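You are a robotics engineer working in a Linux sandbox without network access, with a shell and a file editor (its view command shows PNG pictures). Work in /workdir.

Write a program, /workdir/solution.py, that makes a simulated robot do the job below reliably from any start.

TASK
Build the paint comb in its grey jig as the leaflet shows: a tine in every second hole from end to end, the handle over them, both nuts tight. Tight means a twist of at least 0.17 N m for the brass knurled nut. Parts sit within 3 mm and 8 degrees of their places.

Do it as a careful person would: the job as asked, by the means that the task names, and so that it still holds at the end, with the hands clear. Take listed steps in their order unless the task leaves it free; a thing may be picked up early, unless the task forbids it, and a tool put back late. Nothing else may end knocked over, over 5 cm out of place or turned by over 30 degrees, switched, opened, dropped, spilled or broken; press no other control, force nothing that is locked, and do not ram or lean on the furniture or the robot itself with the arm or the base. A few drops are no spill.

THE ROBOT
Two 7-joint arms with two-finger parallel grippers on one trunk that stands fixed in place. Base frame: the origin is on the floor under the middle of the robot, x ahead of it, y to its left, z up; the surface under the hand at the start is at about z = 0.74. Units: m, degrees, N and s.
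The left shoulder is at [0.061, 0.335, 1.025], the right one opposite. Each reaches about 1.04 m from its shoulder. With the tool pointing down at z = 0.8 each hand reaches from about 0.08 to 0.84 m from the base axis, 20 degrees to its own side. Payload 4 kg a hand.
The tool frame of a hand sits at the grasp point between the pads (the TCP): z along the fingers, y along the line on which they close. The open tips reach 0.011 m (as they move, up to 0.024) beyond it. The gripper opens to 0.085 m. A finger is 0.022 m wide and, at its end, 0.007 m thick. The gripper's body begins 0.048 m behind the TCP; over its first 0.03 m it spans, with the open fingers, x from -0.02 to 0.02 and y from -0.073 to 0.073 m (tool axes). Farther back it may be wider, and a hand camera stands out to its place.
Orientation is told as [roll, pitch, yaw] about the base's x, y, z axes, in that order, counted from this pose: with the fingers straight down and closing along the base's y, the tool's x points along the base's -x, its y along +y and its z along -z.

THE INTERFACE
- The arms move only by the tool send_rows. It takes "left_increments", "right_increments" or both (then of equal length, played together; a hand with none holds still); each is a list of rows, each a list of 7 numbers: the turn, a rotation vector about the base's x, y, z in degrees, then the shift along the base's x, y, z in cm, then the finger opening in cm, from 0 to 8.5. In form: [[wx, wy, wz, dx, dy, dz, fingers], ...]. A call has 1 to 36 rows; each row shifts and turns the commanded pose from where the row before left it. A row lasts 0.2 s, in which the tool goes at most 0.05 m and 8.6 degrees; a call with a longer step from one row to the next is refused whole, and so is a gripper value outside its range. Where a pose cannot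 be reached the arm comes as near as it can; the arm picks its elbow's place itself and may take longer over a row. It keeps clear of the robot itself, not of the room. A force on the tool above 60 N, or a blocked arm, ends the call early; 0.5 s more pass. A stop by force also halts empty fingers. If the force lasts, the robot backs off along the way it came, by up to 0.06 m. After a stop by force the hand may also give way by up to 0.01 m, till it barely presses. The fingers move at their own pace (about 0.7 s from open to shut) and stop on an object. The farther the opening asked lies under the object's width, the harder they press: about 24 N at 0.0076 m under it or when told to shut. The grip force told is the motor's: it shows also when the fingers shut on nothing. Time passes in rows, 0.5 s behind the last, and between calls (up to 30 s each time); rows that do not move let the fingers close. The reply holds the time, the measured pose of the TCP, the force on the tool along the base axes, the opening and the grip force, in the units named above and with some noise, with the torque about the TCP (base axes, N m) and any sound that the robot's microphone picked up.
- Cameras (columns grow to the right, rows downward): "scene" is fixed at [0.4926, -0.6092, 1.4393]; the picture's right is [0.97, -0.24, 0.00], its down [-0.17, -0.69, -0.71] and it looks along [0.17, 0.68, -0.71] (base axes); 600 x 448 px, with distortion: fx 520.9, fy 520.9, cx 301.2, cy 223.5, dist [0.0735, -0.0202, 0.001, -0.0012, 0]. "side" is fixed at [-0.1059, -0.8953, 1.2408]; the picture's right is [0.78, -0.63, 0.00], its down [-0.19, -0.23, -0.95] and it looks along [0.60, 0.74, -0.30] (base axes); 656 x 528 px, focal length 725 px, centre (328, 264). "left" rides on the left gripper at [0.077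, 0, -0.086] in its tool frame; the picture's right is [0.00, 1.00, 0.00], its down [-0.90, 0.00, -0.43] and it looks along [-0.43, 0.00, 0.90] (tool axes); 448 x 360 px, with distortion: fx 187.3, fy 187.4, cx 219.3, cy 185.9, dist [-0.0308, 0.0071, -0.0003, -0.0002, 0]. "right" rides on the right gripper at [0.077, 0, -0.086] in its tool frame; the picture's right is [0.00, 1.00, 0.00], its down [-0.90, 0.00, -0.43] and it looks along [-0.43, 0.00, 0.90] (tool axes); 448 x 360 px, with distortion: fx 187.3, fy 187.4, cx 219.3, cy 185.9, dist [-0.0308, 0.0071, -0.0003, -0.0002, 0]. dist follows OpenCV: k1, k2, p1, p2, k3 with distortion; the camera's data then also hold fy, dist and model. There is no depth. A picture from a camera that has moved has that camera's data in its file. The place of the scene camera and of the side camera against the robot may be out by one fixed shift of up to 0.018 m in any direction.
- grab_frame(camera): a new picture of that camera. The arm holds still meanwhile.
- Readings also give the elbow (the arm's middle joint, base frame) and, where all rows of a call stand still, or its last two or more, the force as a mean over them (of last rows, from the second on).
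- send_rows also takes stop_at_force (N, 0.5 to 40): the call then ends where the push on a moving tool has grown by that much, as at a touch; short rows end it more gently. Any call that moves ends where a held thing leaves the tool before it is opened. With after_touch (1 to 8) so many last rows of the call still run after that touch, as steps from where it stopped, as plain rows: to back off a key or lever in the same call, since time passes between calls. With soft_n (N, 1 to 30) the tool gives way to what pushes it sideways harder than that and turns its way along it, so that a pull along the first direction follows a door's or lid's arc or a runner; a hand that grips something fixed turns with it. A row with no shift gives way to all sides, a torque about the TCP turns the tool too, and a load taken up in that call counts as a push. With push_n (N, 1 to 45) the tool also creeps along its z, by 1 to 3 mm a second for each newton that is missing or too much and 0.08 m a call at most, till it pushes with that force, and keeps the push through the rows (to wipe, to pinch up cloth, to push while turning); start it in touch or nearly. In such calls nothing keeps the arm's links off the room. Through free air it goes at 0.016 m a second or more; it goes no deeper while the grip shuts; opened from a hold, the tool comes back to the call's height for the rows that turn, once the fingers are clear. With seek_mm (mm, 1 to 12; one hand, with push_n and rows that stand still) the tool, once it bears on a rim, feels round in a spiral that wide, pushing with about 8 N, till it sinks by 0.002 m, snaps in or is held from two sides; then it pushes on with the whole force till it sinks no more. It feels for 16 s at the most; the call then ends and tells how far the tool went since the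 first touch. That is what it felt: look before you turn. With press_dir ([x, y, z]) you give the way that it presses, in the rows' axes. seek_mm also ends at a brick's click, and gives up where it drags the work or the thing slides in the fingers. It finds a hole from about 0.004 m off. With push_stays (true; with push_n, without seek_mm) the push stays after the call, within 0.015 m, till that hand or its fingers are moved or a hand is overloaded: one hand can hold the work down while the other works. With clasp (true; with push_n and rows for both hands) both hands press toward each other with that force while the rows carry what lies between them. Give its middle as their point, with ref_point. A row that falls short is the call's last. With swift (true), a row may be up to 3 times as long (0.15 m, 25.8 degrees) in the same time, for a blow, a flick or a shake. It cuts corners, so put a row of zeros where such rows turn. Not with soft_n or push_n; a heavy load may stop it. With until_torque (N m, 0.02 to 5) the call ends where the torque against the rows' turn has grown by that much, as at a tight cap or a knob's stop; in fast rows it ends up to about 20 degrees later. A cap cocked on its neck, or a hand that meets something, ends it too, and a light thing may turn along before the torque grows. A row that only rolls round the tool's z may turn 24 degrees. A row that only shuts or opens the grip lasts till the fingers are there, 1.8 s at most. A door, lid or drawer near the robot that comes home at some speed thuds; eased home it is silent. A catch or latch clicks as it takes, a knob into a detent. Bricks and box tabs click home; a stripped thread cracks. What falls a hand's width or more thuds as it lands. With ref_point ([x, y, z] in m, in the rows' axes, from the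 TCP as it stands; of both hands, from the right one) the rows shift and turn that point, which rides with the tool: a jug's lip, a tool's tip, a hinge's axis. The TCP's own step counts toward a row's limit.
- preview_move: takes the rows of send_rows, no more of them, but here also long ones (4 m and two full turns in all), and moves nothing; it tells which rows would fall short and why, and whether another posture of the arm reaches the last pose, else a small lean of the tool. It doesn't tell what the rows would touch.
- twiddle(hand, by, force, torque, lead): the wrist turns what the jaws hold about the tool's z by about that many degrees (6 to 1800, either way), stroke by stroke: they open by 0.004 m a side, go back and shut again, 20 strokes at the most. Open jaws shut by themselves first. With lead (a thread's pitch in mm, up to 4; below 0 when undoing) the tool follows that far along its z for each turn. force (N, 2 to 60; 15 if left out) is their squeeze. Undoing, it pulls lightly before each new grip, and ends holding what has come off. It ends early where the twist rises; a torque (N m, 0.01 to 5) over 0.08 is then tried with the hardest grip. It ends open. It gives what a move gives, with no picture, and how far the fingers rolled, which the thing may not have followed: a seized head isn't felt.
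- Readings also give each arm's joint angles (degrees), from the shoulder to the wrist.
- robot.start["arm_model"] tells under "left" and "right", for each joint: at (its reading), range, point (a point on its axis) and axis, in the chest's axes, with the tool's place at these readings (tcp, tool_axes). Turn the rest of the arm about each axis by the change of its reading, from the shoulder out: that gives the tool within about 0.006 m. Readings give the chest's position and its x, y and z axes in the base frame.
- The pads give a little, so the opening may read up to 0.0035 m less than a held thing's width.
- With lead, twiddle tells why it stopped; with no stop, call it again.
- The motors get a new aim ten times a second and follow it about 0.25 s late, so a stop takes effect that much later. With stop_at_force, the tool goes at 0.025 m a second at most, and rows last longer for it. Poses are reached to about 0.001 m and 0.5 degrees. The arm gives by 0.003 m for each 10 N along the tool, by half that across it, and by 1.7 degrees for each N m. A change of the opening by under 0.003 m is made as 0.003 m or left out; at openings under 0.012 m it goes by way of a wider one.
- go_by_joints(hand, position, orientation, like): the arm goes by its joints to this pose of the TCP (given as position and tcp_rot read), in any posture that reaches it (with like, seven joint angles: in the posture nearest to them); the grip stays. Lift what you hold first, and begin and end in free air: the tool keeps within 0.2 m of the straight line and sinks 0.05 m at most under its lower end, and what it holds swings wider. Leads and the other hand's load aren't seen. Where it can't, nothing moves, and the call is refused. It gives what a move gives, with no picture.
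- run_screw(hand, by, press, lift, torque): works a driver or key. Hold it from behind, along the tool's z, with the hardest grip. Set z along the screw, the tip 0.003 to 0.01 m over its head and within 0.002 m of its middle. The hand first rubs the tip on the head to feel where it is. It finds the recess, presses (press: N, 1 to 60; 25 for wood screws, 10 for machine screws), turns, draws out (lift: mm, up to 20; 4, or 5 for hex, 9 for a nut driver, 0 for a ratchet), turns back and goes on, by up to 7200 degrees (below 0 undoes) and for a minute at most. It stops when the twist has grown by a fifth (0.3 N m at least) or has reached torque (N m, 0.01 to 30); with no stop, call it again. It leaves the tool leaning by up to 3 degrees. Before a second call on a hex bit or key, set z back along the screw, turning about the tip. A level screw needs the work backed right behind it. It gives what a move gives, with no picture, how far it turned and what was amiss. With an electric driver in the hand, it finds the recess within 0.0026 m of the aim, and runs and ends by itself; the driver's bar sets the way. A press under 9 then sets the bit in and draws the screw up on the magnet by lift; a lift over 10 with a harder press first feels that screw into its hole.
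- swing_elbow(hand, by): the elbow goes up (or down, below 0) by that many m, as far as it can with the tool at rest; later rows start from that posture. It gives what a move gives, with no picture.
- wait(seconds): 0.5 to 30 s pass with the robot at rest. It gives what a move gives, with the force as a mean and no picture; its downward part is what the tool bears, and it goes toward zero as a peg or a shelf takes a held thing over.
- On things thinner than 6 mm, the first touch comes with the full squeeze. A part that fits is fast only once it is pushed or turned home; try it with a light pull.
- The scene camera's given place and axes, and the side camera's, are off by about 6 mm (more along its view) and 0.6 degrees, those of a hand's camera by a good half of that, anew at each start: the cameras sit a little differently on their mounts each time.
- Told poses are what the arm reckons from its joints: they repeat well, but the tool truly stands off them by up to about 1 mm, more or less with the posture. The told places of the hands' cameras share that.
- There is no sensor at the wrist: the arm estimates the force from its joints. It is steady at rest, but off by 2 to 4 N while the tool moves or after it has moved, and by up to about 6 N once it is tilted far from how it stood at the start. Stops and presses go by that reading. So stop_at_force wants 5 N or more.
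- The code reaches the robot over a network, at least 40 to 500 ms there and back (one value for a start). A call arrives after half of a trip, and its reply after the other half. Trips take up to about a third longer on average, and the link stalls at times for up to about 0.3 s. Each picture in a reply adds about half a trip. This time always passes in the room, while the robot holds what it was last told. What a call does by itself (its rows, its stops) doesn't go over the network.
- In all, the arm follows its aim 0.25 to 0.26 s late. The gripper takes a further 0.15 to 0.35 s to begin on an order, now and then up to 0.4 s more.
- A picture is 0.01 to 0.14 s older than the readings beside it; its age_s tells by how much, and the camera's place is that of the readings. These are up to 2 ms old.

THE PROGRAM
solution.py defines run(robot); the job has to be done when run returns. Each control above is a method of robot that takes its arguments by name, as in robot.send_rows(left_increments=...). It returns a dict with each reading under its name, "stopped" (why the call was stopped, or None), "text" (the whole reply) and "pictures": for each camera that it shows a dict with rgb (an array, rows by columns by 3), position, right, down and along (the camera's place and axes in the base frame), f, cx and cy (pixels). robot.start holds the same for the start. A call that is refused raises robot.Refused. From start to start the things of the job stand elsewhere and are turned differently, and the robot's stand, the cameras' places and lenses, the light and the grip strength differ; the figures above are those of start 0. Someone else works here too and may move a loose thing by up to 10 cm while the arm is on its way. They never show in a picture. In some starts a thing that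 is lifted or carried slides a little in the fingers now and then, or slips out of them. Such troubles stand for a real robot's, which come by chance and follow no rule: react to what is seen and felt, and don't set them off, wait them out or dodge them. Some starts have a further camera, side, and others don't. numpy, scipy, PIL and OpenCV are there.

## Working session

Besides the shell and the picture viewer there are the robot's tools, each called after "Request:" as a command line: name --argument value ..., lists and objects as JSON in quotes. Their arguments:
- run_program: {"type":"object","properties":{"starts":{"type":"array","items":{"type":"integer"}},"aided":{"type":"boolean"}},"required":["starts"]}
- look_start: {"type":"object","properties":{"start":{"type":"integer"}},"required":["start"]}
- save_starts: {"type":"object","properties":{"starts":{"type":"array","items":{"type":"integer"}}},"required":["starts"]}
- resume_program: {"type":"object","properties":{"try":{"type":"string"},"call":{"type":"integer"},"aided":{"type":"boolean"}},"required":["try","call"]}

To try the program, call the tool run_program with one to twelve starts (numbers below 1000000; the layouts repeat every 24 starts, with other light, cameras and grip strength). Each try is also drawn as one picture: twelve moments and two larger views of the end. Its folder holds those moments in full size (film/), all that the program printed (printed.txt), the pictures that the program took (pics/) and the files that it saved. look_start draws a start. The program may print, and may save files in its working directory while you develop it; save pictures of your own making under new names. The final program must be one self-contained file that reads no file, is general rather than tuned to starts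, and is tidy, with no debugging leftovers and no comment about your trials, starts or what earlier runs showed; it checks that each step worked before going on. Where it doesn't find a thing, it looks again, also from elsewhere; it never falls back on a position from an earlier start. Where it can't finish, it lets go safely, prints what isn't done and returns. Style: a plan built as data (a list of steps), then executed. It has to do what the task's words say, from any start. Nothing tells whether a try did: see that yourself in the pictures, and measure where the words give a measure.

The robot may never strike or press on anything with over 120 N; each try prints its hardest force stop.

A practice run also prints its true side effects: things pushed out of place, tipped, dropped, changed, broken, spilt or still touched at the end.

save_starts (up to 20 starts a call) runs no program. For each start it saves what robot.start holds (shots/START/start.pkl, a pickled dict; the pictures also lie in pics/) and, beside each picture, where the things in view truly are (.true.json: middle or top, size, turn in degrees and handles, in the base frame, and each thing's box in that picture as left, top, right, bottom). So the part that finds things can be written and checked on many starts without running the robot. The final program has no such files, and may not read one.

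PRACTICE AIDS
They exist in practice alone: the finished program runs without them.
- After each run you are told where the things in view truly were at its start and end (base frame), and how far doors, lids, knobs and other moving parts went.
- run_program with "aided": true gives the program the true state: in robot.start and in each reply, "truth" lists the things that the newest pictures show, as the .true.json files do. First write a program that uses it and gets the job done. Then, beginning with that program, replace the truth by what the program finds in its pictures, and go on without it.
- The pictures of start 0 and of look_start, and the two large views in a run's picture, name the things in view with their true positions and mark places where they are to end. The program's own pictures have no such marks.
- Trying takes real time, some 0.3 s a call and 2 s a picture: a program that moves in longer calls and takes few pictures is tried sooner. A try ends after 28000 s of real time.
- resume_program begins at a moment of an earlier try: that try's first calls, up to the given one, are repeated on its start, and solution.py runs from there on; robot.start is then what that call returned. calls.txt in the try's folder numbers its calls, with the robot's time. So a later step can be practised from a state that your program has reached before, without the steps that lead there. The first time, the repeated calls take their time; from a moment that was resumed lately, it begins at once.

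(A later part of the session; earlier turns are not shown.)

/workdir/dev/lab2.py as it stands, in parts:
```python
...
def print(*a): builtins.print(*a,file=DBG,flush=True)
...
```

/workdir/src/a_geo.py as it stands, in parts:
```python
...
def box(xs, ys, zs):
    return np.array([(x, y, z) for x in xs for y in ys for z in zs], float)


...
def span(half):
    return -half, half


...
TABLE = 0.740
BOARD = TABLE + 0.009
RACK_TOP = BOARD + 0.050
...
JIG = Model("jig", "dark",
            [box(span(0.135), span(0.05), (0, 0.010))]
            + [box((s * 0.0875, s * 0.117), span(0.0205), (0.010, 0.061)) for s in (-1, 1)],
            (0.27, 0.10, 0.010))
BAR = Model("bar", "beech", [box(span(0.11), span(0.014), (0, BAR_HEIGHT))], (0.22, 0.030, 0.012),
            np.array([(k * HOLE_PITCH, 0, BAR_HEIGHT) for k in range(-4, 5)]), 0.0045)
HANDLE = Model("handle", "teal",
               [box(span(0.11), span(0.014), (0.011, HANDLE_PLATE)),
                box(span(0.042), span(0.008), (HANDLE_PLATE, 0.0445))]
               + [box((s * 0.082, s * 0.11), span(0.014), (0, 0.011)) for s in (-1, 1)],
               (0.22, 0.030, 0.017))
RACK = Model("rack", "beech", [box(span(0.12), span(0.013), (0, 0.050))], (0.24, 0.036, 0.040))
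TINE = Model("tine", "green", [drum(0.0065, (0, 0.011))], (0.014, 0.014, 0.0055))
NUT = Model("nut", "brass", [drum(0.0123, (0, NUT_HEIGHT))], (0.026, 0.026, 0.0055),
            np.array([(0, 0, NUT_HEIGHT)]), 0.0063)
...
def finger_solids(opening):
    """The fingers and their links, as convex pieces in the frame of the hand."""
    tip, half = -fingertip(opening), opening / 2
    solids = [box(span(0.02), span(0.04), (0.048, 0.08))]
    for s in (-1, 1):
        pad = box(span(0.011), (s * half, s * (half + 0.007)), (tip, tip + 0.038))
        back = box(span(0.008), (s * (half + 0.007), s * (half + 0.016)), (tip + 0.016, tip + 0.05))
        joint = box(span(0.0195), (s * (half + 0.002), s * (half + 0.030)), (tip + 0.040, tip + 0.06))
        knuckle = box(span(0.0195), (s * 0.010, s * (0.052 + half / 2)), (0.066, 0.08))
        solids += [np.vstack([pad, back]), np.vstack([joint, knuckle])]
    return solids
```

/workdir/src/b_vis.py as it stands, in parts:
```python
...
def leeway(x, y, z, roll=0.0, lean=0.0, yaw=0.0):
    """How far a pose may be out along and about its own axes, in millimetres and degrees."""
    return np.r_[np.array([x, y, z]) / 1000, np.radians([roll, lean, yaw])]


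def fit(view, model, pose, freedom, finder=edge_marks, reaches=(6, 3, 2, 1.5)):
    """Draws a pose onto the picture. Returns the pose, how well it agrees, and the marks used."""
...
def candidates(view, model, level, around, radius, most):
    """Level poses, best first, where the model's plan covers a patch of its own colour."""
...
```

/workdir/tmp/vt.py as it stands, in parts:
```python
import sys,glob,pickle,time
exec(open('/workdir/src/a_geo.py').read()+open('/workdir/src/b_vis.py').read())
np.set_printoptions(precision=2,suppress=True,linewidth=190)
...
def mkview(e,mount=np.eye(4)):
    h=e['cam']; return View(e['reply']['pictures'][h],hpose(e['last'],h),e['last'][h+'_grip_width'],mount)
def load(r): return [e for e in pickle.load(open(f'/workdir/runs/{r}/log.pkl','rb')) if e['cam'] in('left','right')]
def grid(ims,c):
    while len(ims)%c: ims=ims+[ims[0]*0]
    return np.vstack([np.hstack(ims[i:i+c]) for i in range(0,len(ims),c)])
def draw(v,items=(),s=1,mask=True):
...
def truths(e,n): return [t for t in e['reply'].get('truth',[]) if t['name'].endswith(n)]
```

View /workdir/tmp/a.png

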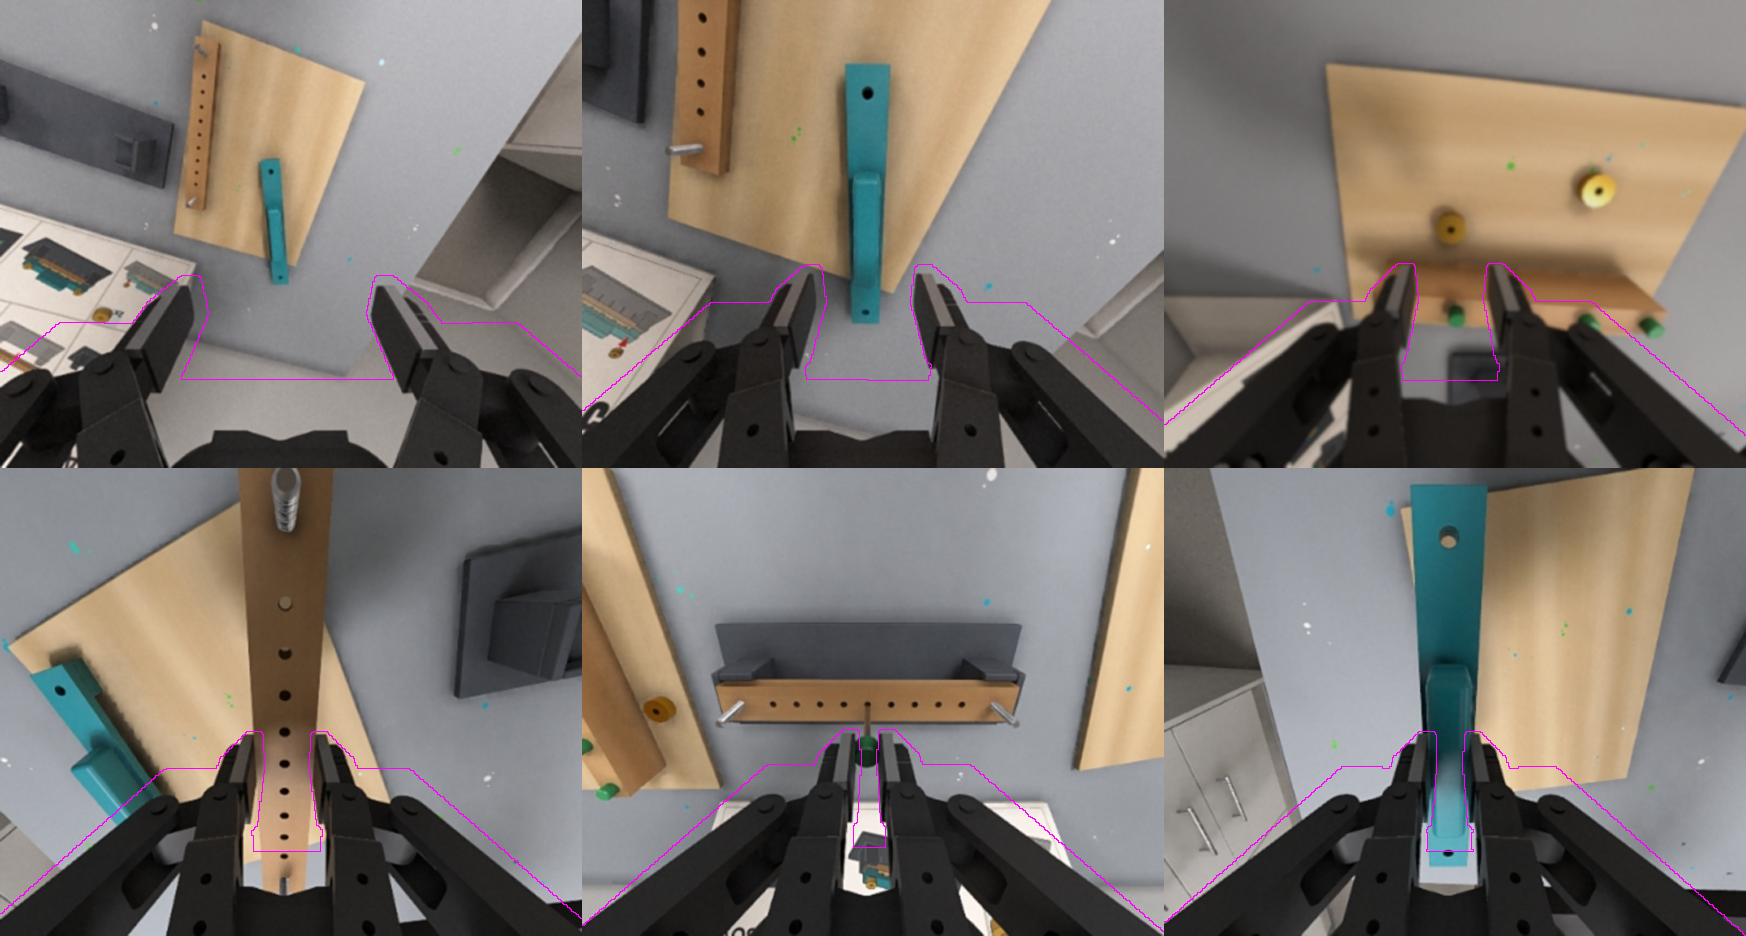

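View /workdir/tmp/b.png

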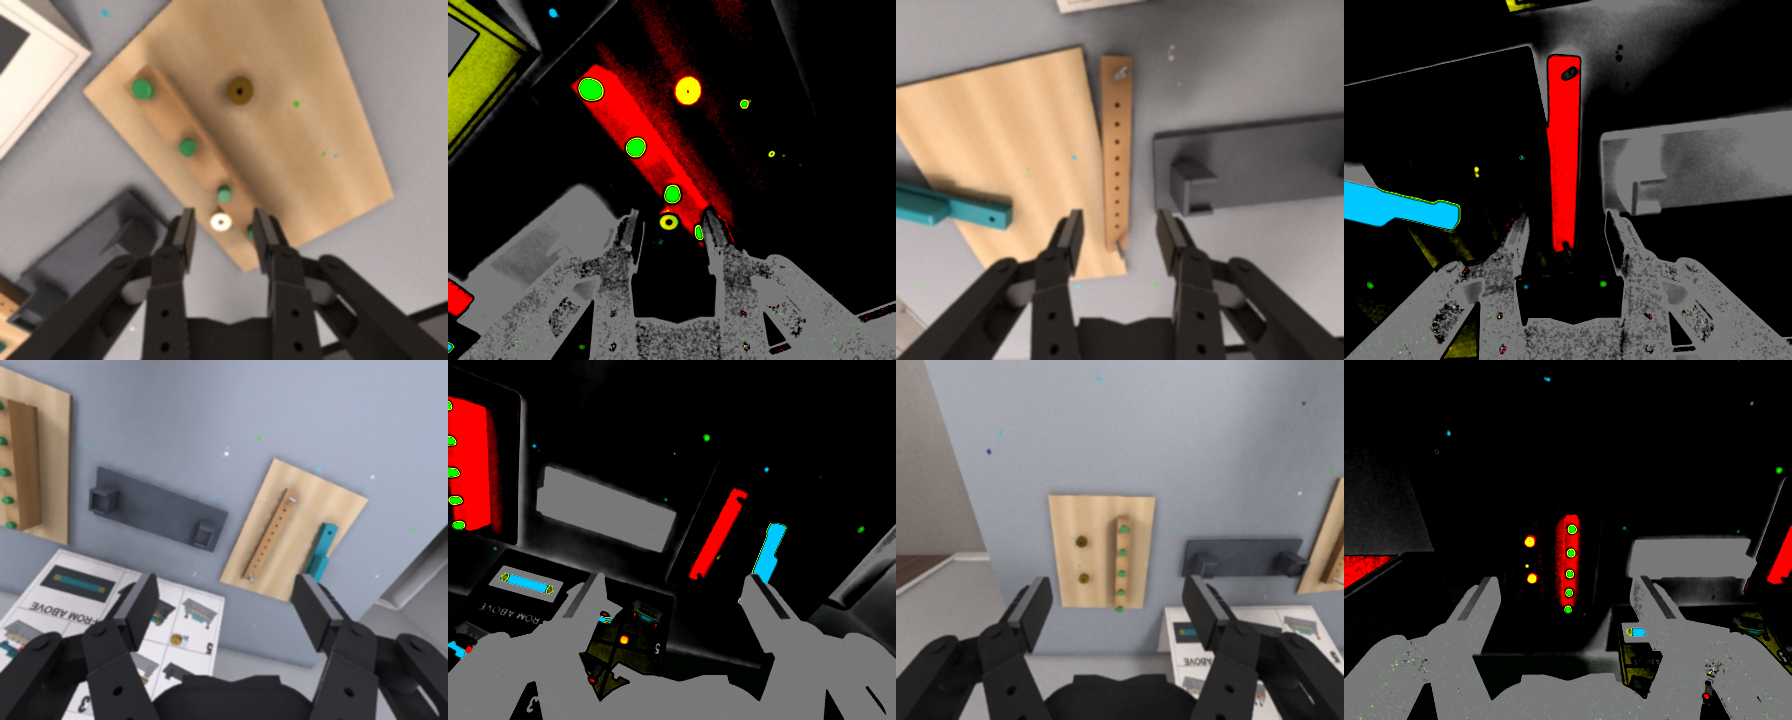

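```bash
cd /workdir; python - <<'E'
s=open('src/a_geo.py').read()
s=s.replace("solids = [box(span(0.02), span(0.04), (0.048, 0.08))]","solids = [box(span(0.02), span(0.04), (0.055, 0.08))]")
s=s.replace("""        back = box(span(0.008), (s * (half + 0.007), s * (half + 0.016)), (tip + 0.016, tip + 0.05))
        joint = box(span(0.0195), (s * (half + 0.002), s * (half + 0.030)), (tip + 0.040, tip + 0.06))
        knuckle = box(span(0.0195), (s * 0.010, s * (0.052 + half / 2)), (0.066, 0.08))
        solids += [np.vstack([pad, back]), np.vstack([joint, knuckle])]
""","""        back = box(span(0.008), (s * (half + 0.007), s * (half + 0.018)), (tip + 0.014, tip + 0.05))
        joint = box(span(0.0195), (s * (half + 0.003), s * (half + 0.016)), (tip + 0.044, tip + 0.06))
        link = box(span(0.014), (s * (half + 0.016), s * (half + 0.036)), (tip + 0.046, tip + 0.06))
        knuckle = box(span(0.0195), (s * 0.010, s * (0.045 + half / 2)), (0.066, 0.08))
        solids += [np.vstack([pad, back]), np.vstack([joint, link, knuckle])]
""")
open('src/a_geo.py','w').write(s)
E
cat > tmp/t2.py <<'E'
exec(open('/workdir/tmp/vt.py').read())
# coarse finding in survey views
ims=[]; t0=time.time()
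F={JIG:leeway(15,15,0,0,0,5),BAR:leeway(15,15,3,0,1,5),HANDLE:leeway(15,15,3,0,1,5),TINE:leeway(5,5,0),NUT:leeway(5,5,0),RACK:leeway(15,15,0,0,0,5)}
for r in sorted(glob.glob('/workdir/runs/01[23]_*')):
    L=load(r.split('/')[-1])[:2]
    for e in L:
        v=mkview(e); items=[]; out=[]
        for m,lev,n,name in ((JIG,TABLE,2,'jig'),(BAR,BOARD,2,'drilled comb bar'),(HANDLE,BOARD,2,'handle')) if e['cam']=='left' else ((JIG,TABLE,2,'jig'),(RACK,BOARD,2,'tine'),(TINE,RACK_TOP,9,'tine'),(NUT,BOARD,5,'nut')):
            for T in candidates(v,m,lev,(.64,v.camera[1,3]),.36 if m.plan[0]>.1 else .28,n):
                T2,q,mk=fit(v,m,T,F[m]); tr=truths(e,name); d=min([np.hypot(*(np.array(t['centre'][:2])-T2[:2,3])) for t in tr]+[9])
                out.append(f'{m.name[0]}{q:.2f}'+(f'/{d*1e3:.0f}' if d<.03 else '!')); items.append((m,T2,f'{q:.2f}'))
        print(r[-11:],e['cam'][0],' '.join(out)); ims.append(draw(v,items))
print(time.time()-t0)
cv2.imwrite('/workdir/tmp/a.png',grid(ims[:12],4))
E
python tmp/t2.py
```

```text
012_start16 l j0.93/4 j0.59! b0.81/11 b0.55! h0.92/3 h0.38!
012_start16 r j0.92/6 j0.49! r0.61/14 r0.47/21 t1.00/5 t1.00/5 t1.00/5 t1.00/6 t1.00/6 n1.00/6 n1.00/7 n0.23!
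012_start21 l j0.90/4 j0.53! b0.91/7 b0.57! h1.00/5 h0.49!
012_start21 r j0.93/6 j0.51! r0.62/4 r0.26/6 t1.00/3 t1.00/4 t1.00/4 t1.00/4 t1.00/4 n1.00/4 n0.91/4 n0.14! n0.32! n0.50!
/012_start4 l j0.91/6 j0.46! b0.33/18 b0.16! h0.94/9 h0.35!
/012_start4 r j0.88/6 j0.45! r0.33/27 r0.23/29 t1.00/5 t1.00/4 t1.00/4 t1.00/5 t1.00/4 n1.00/5 n1.00/5 n0.64! n0.68! n0.55!
013_start24 l j0.95/16 j0.46! b0.91/2 b0.51! h0.96/3 h0.55!
013_start24 r j0.88/4 j0.47! r0.40! r0.49/7 t1.00/7 t1.00/6 t1.00/5 t1.00/4 t1.00/3 n1.00/6 n1.00/5 n0.50! n0.55! n0.64!
013_start27 l j0.90/4 j0.62! b0.99/1 b0.60! h0.98/4 h0.66!
013_start27 r j0.90/7 j0.68! r0.58/12 r0.35/6 t1.00/0 t1.00/1 t1.00/1 t1.00/4 t1.00/2 n1.00/1 n0.91/4 n0.18!
013_start29 l j0.71/2 j0.16! b0.98/1 b0.56! h0.86/2 h0.40!
013_start29 r j1.00/2 j0.40! r0.63/10 r0.40/5 t1.00/4 t1.00/3 t1.00/2 t1.00/2 t1.00/3 n1.00/3 n1.00/3 n0.45! n0.55!
013_start30 l j0.70/10 j0.33! b0.99/3 b0.53! h1.00/3 h0.61!
013_start30 r j0.73/6 j0.25! r0.51/7 r0.18! t1.00/3 t1.00/3 t1.00/3 t1.00/3 t1.00/3 n1.00/2 n0.91/3 n0.68! n0.36! n0.41!
013_start32 l j0.58/3 j0.22! b0.93/4 b0.63! h0.74/5 h0.27!
013_start32 r j0.66/9 j0.40! r0.51/16 r0.28/10 t1.00/6 t1.00/6 t1.00/5 t1.00/5 t1.00/6 n1.00/6 n1.00/6 n0.68!
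013_start33 l j1.00/7 j0.45! b0.91/7 b0.62! h0.91/19 h0.35!
013_start33 r j0.71! j0.43! r0.51/18 r0.40/26 t1.00/3 t1.00/2 t1.00/2 t1.00/2 t0.68/3 n1.00/2 n1.00/1
013_start38 l j0.92/10 j0.65! b0.97/8 b0.60! h0.85/9 h0.37!
013_start38 r j0.92/7 j0.53! r0.66/8 r0.38/8 t1.00/8 t1.00/7 t1.00/7 t1.00/7 t1.00/7 n1.00/8 n1.00/11
013_start41 l j0.98/3 j0.57! b0.93/5 b0.56! h0.81/1 h0.38!
013_start41 r j0.68! j0.39! r0.29/16 r0.43/24 t1.00/8 t1.00/5 t1.00/6 t1.00/6 t1.00/6 n1.00/4 n1.00/4 n0.32! n0.27!
013_start46 l j0.67/3 j0.44! b0.81/5 b0.61! h0.91/3 h0.53!
013_start46 r j0.93/2 j0.39! r0.48/9 r0.32/10 t1.00/1 t1.00/2 t1.00/2 t1.00/3 t1.00/2 n1.00/4 n1.00/3 n0.73!
013_start47 l j0.96/6 j0.57! b0.92/4 b0.58! h1.00/8 h0.57!
013_start47 r j0.98/5 j0.42! r0.58/6 r0.21/8 t1.00/4 t1.00/3 t1.00/3 t1.00/4 t1.00/4 n1.00/2 n1.00/1 n0.59! n0.73! n0.64!
013_start52 l j0.88/7 j0.72! b0.35/14 b0.23! h0.97/5 h0.34!
013_start52 r j0.86/3 j0.45! r0.44/8 r0.42/25 t1.00/2 t1.00/2 t1.00/2 t1.00/3 t1.00/3 n1.00/4 n1.00/4 n0.73! n0.68!
10.296769857406616
```

View /workdir/tmp/a.png

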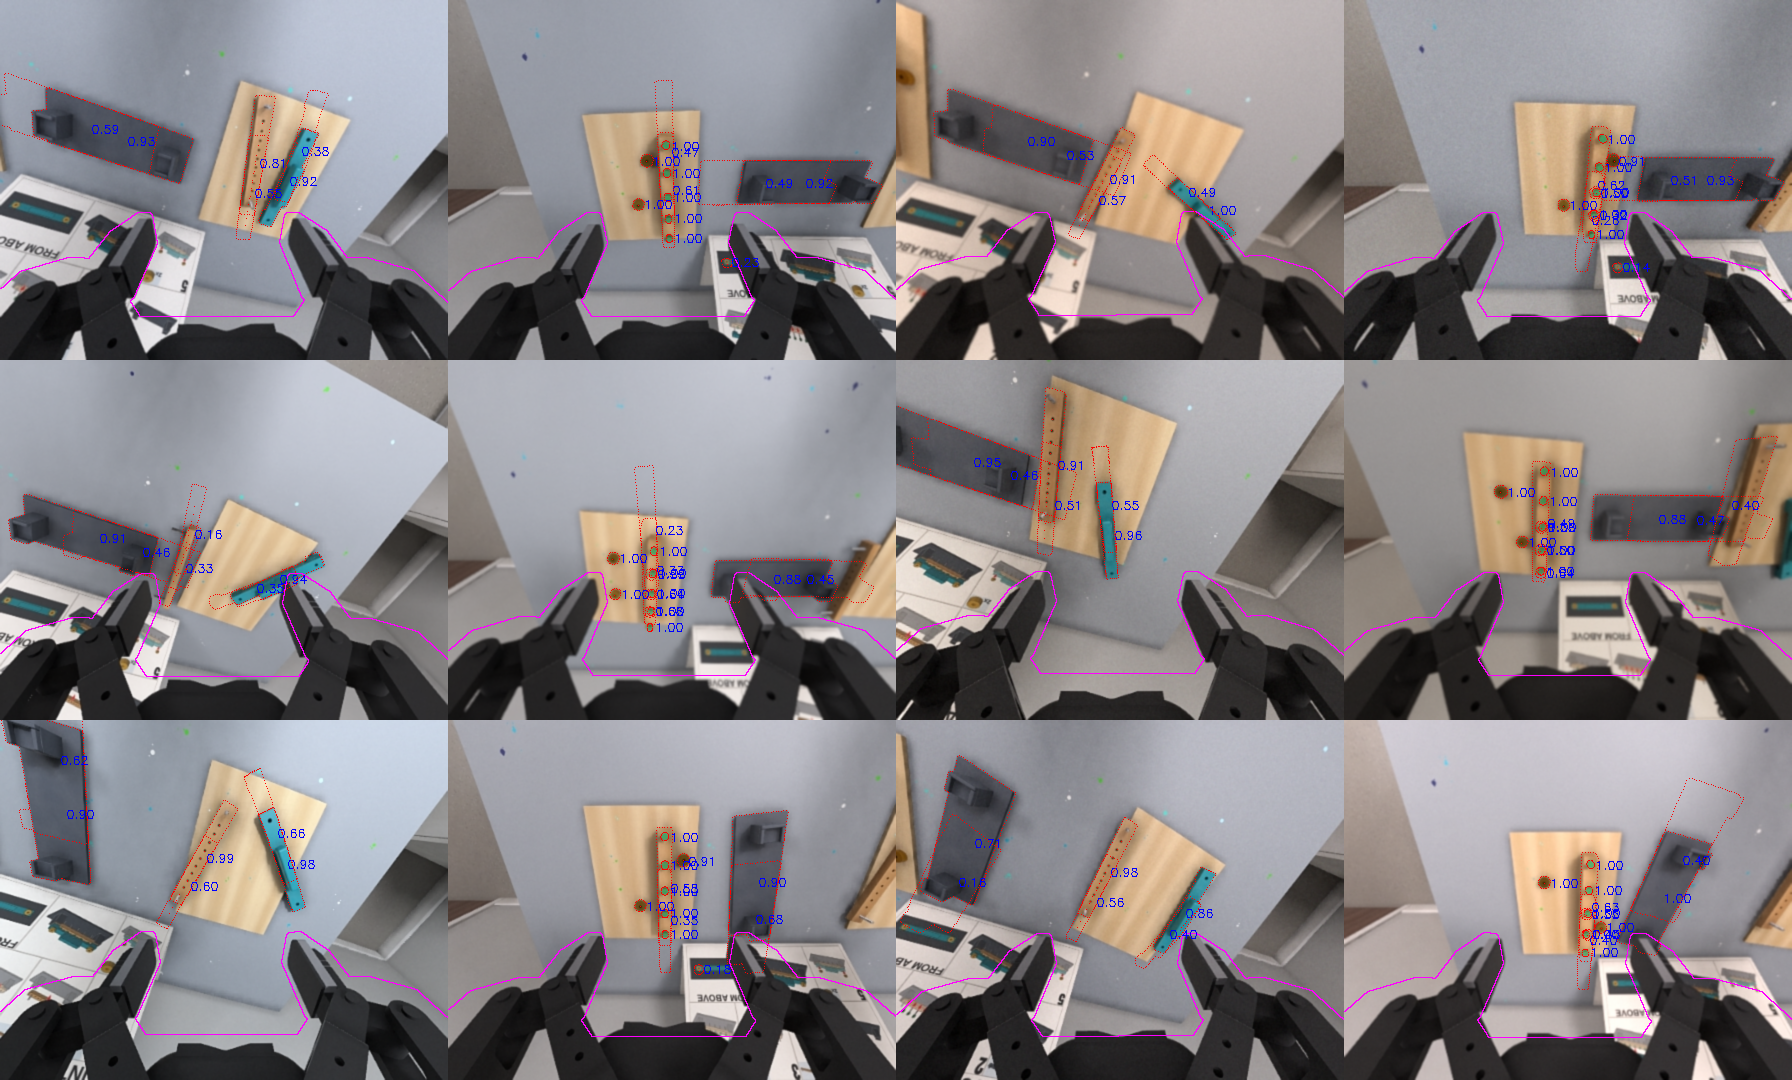

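```bash
cd /workdir; ls; ls src dev tmp runs; cat src/a_geo.py
```

```text
dev
pics
runs
shots
solution.py
src
start0
tmp
dev:
cam0.py
d1.py
d2.py
e2.py
e3.py
e4.py
e5.py
e6.py
e7.py
e8.py
lab.py
lab2.py

runs:
003_start2
004_start1
005_start1
006_start1
007_start1
008_start1
009_start1
010_start1
011_start1
012_start16
012_start21
012_start4
013_start24
013_start27
013_start29
013_start30
013_start32
013_start33
013_start38
013_start41
013_start42
013_start46
013_start47
013_start52

src:
a_geo.py
b_vis.py

tmp:
a.png
b.png
c.png
cal1.py
col.py
j1.py
m1.npy
m1.py
m2.py
mont.py
ov.py
ov2.py
r2.py
r3.py
reach.py
reach2.py
rect.py
scene0.png
scene1.png
scene2.png
scene3.png
sheet.py
t1.py
t2.py
truth.py
vt.py
"""Builds the paint comb in its jig: the bar, five tines, the handle and two nuts.

Poses are 4 x 4 matrices in the base frame, lengths are in metres and angles in degrees.
The frame of a hand sits at the TCP, with z towards the wrist, y along the line on which
the fingers close and x away from the camera. The frame of a thing sits under its middle,
with x along its length; that of a tine sits under its head.
"""
from dataclasses import dataclass, field

import cv2
import numpy as np
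from scipy import fft
from scipy.spatial.transform import Rotation


# ------------------------------------------------------------------ geometry

def frame(position=(0, 0, 0), yaw=0.0, lean=0.0, roll=0.0):
    """A pose; with a positive lean a hand's fingers point forwards, along its x."""
    pose = np.eye(4)
    pose[:3, :3] = Rotation.from_euler("xyz", [roll, -lean, yaw], degrees=True).as_matrix()
    pose[:3, 3] = position
    return pose


def shift(x=0.0, y=0.0, z=0.0):
    return frame((x, y, z))


def angles(pose):
    """Yaw, lean and roll of a pose."""
    roll, pitch, yaw = Rotation.from_matrix(pose[:3, :3]).as_euler("xyz", degrees=True)
    return np.array([yaw, -pitch, roll])


def nudge(step):
    """The small motion given by a shift and a rotation vector in radians."""
    pose = np.eye(4)
    pose[:3, :3] = cv2.Rodrigues(np.array(step[3:], float))[0]
    pose[:3, 3] = step[:3]
    return pose


def inverse(pose):
    return np.linalg.inv(pose)


def apply(pose, points):
    return np.asarray(points, float) @ pose[:3, :3].T + pose[:3, 3]


def apart(one, other):
    """The level distance between two poses."""
    return float(np.linalg.norm(one[:2, 3] - other[:2, 3]))


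def tilt(pose):
    return float(np.degrees(np.arccos(np.clip(pose[2, 2], -1, 1))))


def wrap(angle, period=360.0):
    return (angle + period / 2) % period - period / 2


def ramp(value, low, high):
    return np.clip((value - low) / (high - low), 0, 1)


def box(xs, ys, zs):
    return np.array([(x, y, z) for x in xs for y in ys for z in zs], float)


def drum(radius, zs):
    turn = np.linspace(0, 2 * np.pi, 20, endpoint=False)
    return np.array([(radius * np.cos(a), radius * np.sin(a), z) for a in turn for z in zs])


def span(half):
    return -half, half


# ------------------------------------------------------------------ the things

@dataclass(frozen=True, eq=False)
class Model:
    name: str
    tint: str                 # the colour class of its surface
    solids: list              # convex pieces, as their corners
    plan: tuple               # length and width seen from above, and the height of that outline
    holes: np.ndarray = field(default_factory=lambda: np.zeros((0, 3)))
    bore: float = 0.0


TABLE = 0.740
BOARD = TABLE + 0.009
RACK_TOP = BOARD + 0.050
POCKET_FLOOR = 0.052          # over the table
BAR_HEIGHT = 0.016
HOLE_PITCH = 0.0175
TINE_PLACES = [k * HOLE_PITCH for k in (-4, -2, 0, 2, 4)]
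STUD_PLACES = [-0.094, 0.094]
STUD_HEIGHT = 0.031
SHAFT = 0.048
HANDLE_PLATE = 0.019
NUT_HEIGHT = 0.011

JIG = Model("jig", "dark",
            [box(span(0.135), span(0.05), (0, 0.010))]
            + [box((s * 0.0875, s * 0.117), span(0.0205), (0.010, 0.061)) for s in (-1, 1)],
            (0.27, 0.10, 0.010))
BAR = Model("bar", "beech", [box(span(0.11), span(0.014), (0, BAR_HEIGHT))], (0.22, 0.030, 0.012),
            np.array([(k * HOLE_PITCH, 0, BAR_HEIGHT) for k in range(-4, 5)]), 0.0045)
HANDLE = Model("handle", "teal",
               [box(span(0.11), span(0.014), (0.011, HANDLE_PLATE)),
                box(span(0.042), span(0.008), (HANDLE_PLATE, 0.0445))]
               + [box((s * 0.082, s * 0.11), span(0.014), (0, 0.011)) for s in (-1, 1)],
               (0.22, 0.030, 0.017))
RACK = Model("rack", "beech", [box(span(0.12), span(0.013), (0, 0.050))], (0.24, 0.036, 0.040))
TINE = Model("tine", "green", [drum(0.0065, (0, 0.011))], (0.014, 0.014, 0.0055))
NUT = Model("nut", "brass", [drum(0.0123, (0, NUT_HEIGHT))], (0.026, 0.026, 0.0055),
            np.array([(0, 0, NUT_HEIGHT)]), 0.0063)


def fingertip(opening):
    """How far the fingertips reach beyond the TCP."""
    return np.sqrt(0.0568 ** 2 - (opening / 2 - 0.00545) ** 2) - 0.032


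def finger_solids(opening):
    """The fingers and their links, as convex pieces in the frame of the hand."""
    tip, half = -fingertip(opening), opening / 2
    solids = [box(span(0.02), span(0.04), (0.055, 0.08))]
    for s in (-1, 1):
        pad = box(span(0.011), (s * half, s * (half + 0.007)), (tip, tip + 0.038))
        back = box(span(0.008), (s * (half + 0.007), s * (half + 0.018)), (tip + 0.014, tip + 0.05))
        joint = box(span(0.0195), (s * (half + 0.003), s * (half + 0.016)), (tip + 0.044, tip + 0.06))
        link = box(span(0.014), (s * (half + 0.016), s * (half + 0.036)), (tip + 0.046, tip + 0.06))
        knuckle = box(span(0.0195), (s * 0.010, s * (0.045 + half / 2)), (0.066, 0.08))
        solids += [np.vstack([pad, back]), np.vstack([joint, link, knuckle])]
    return solids
```

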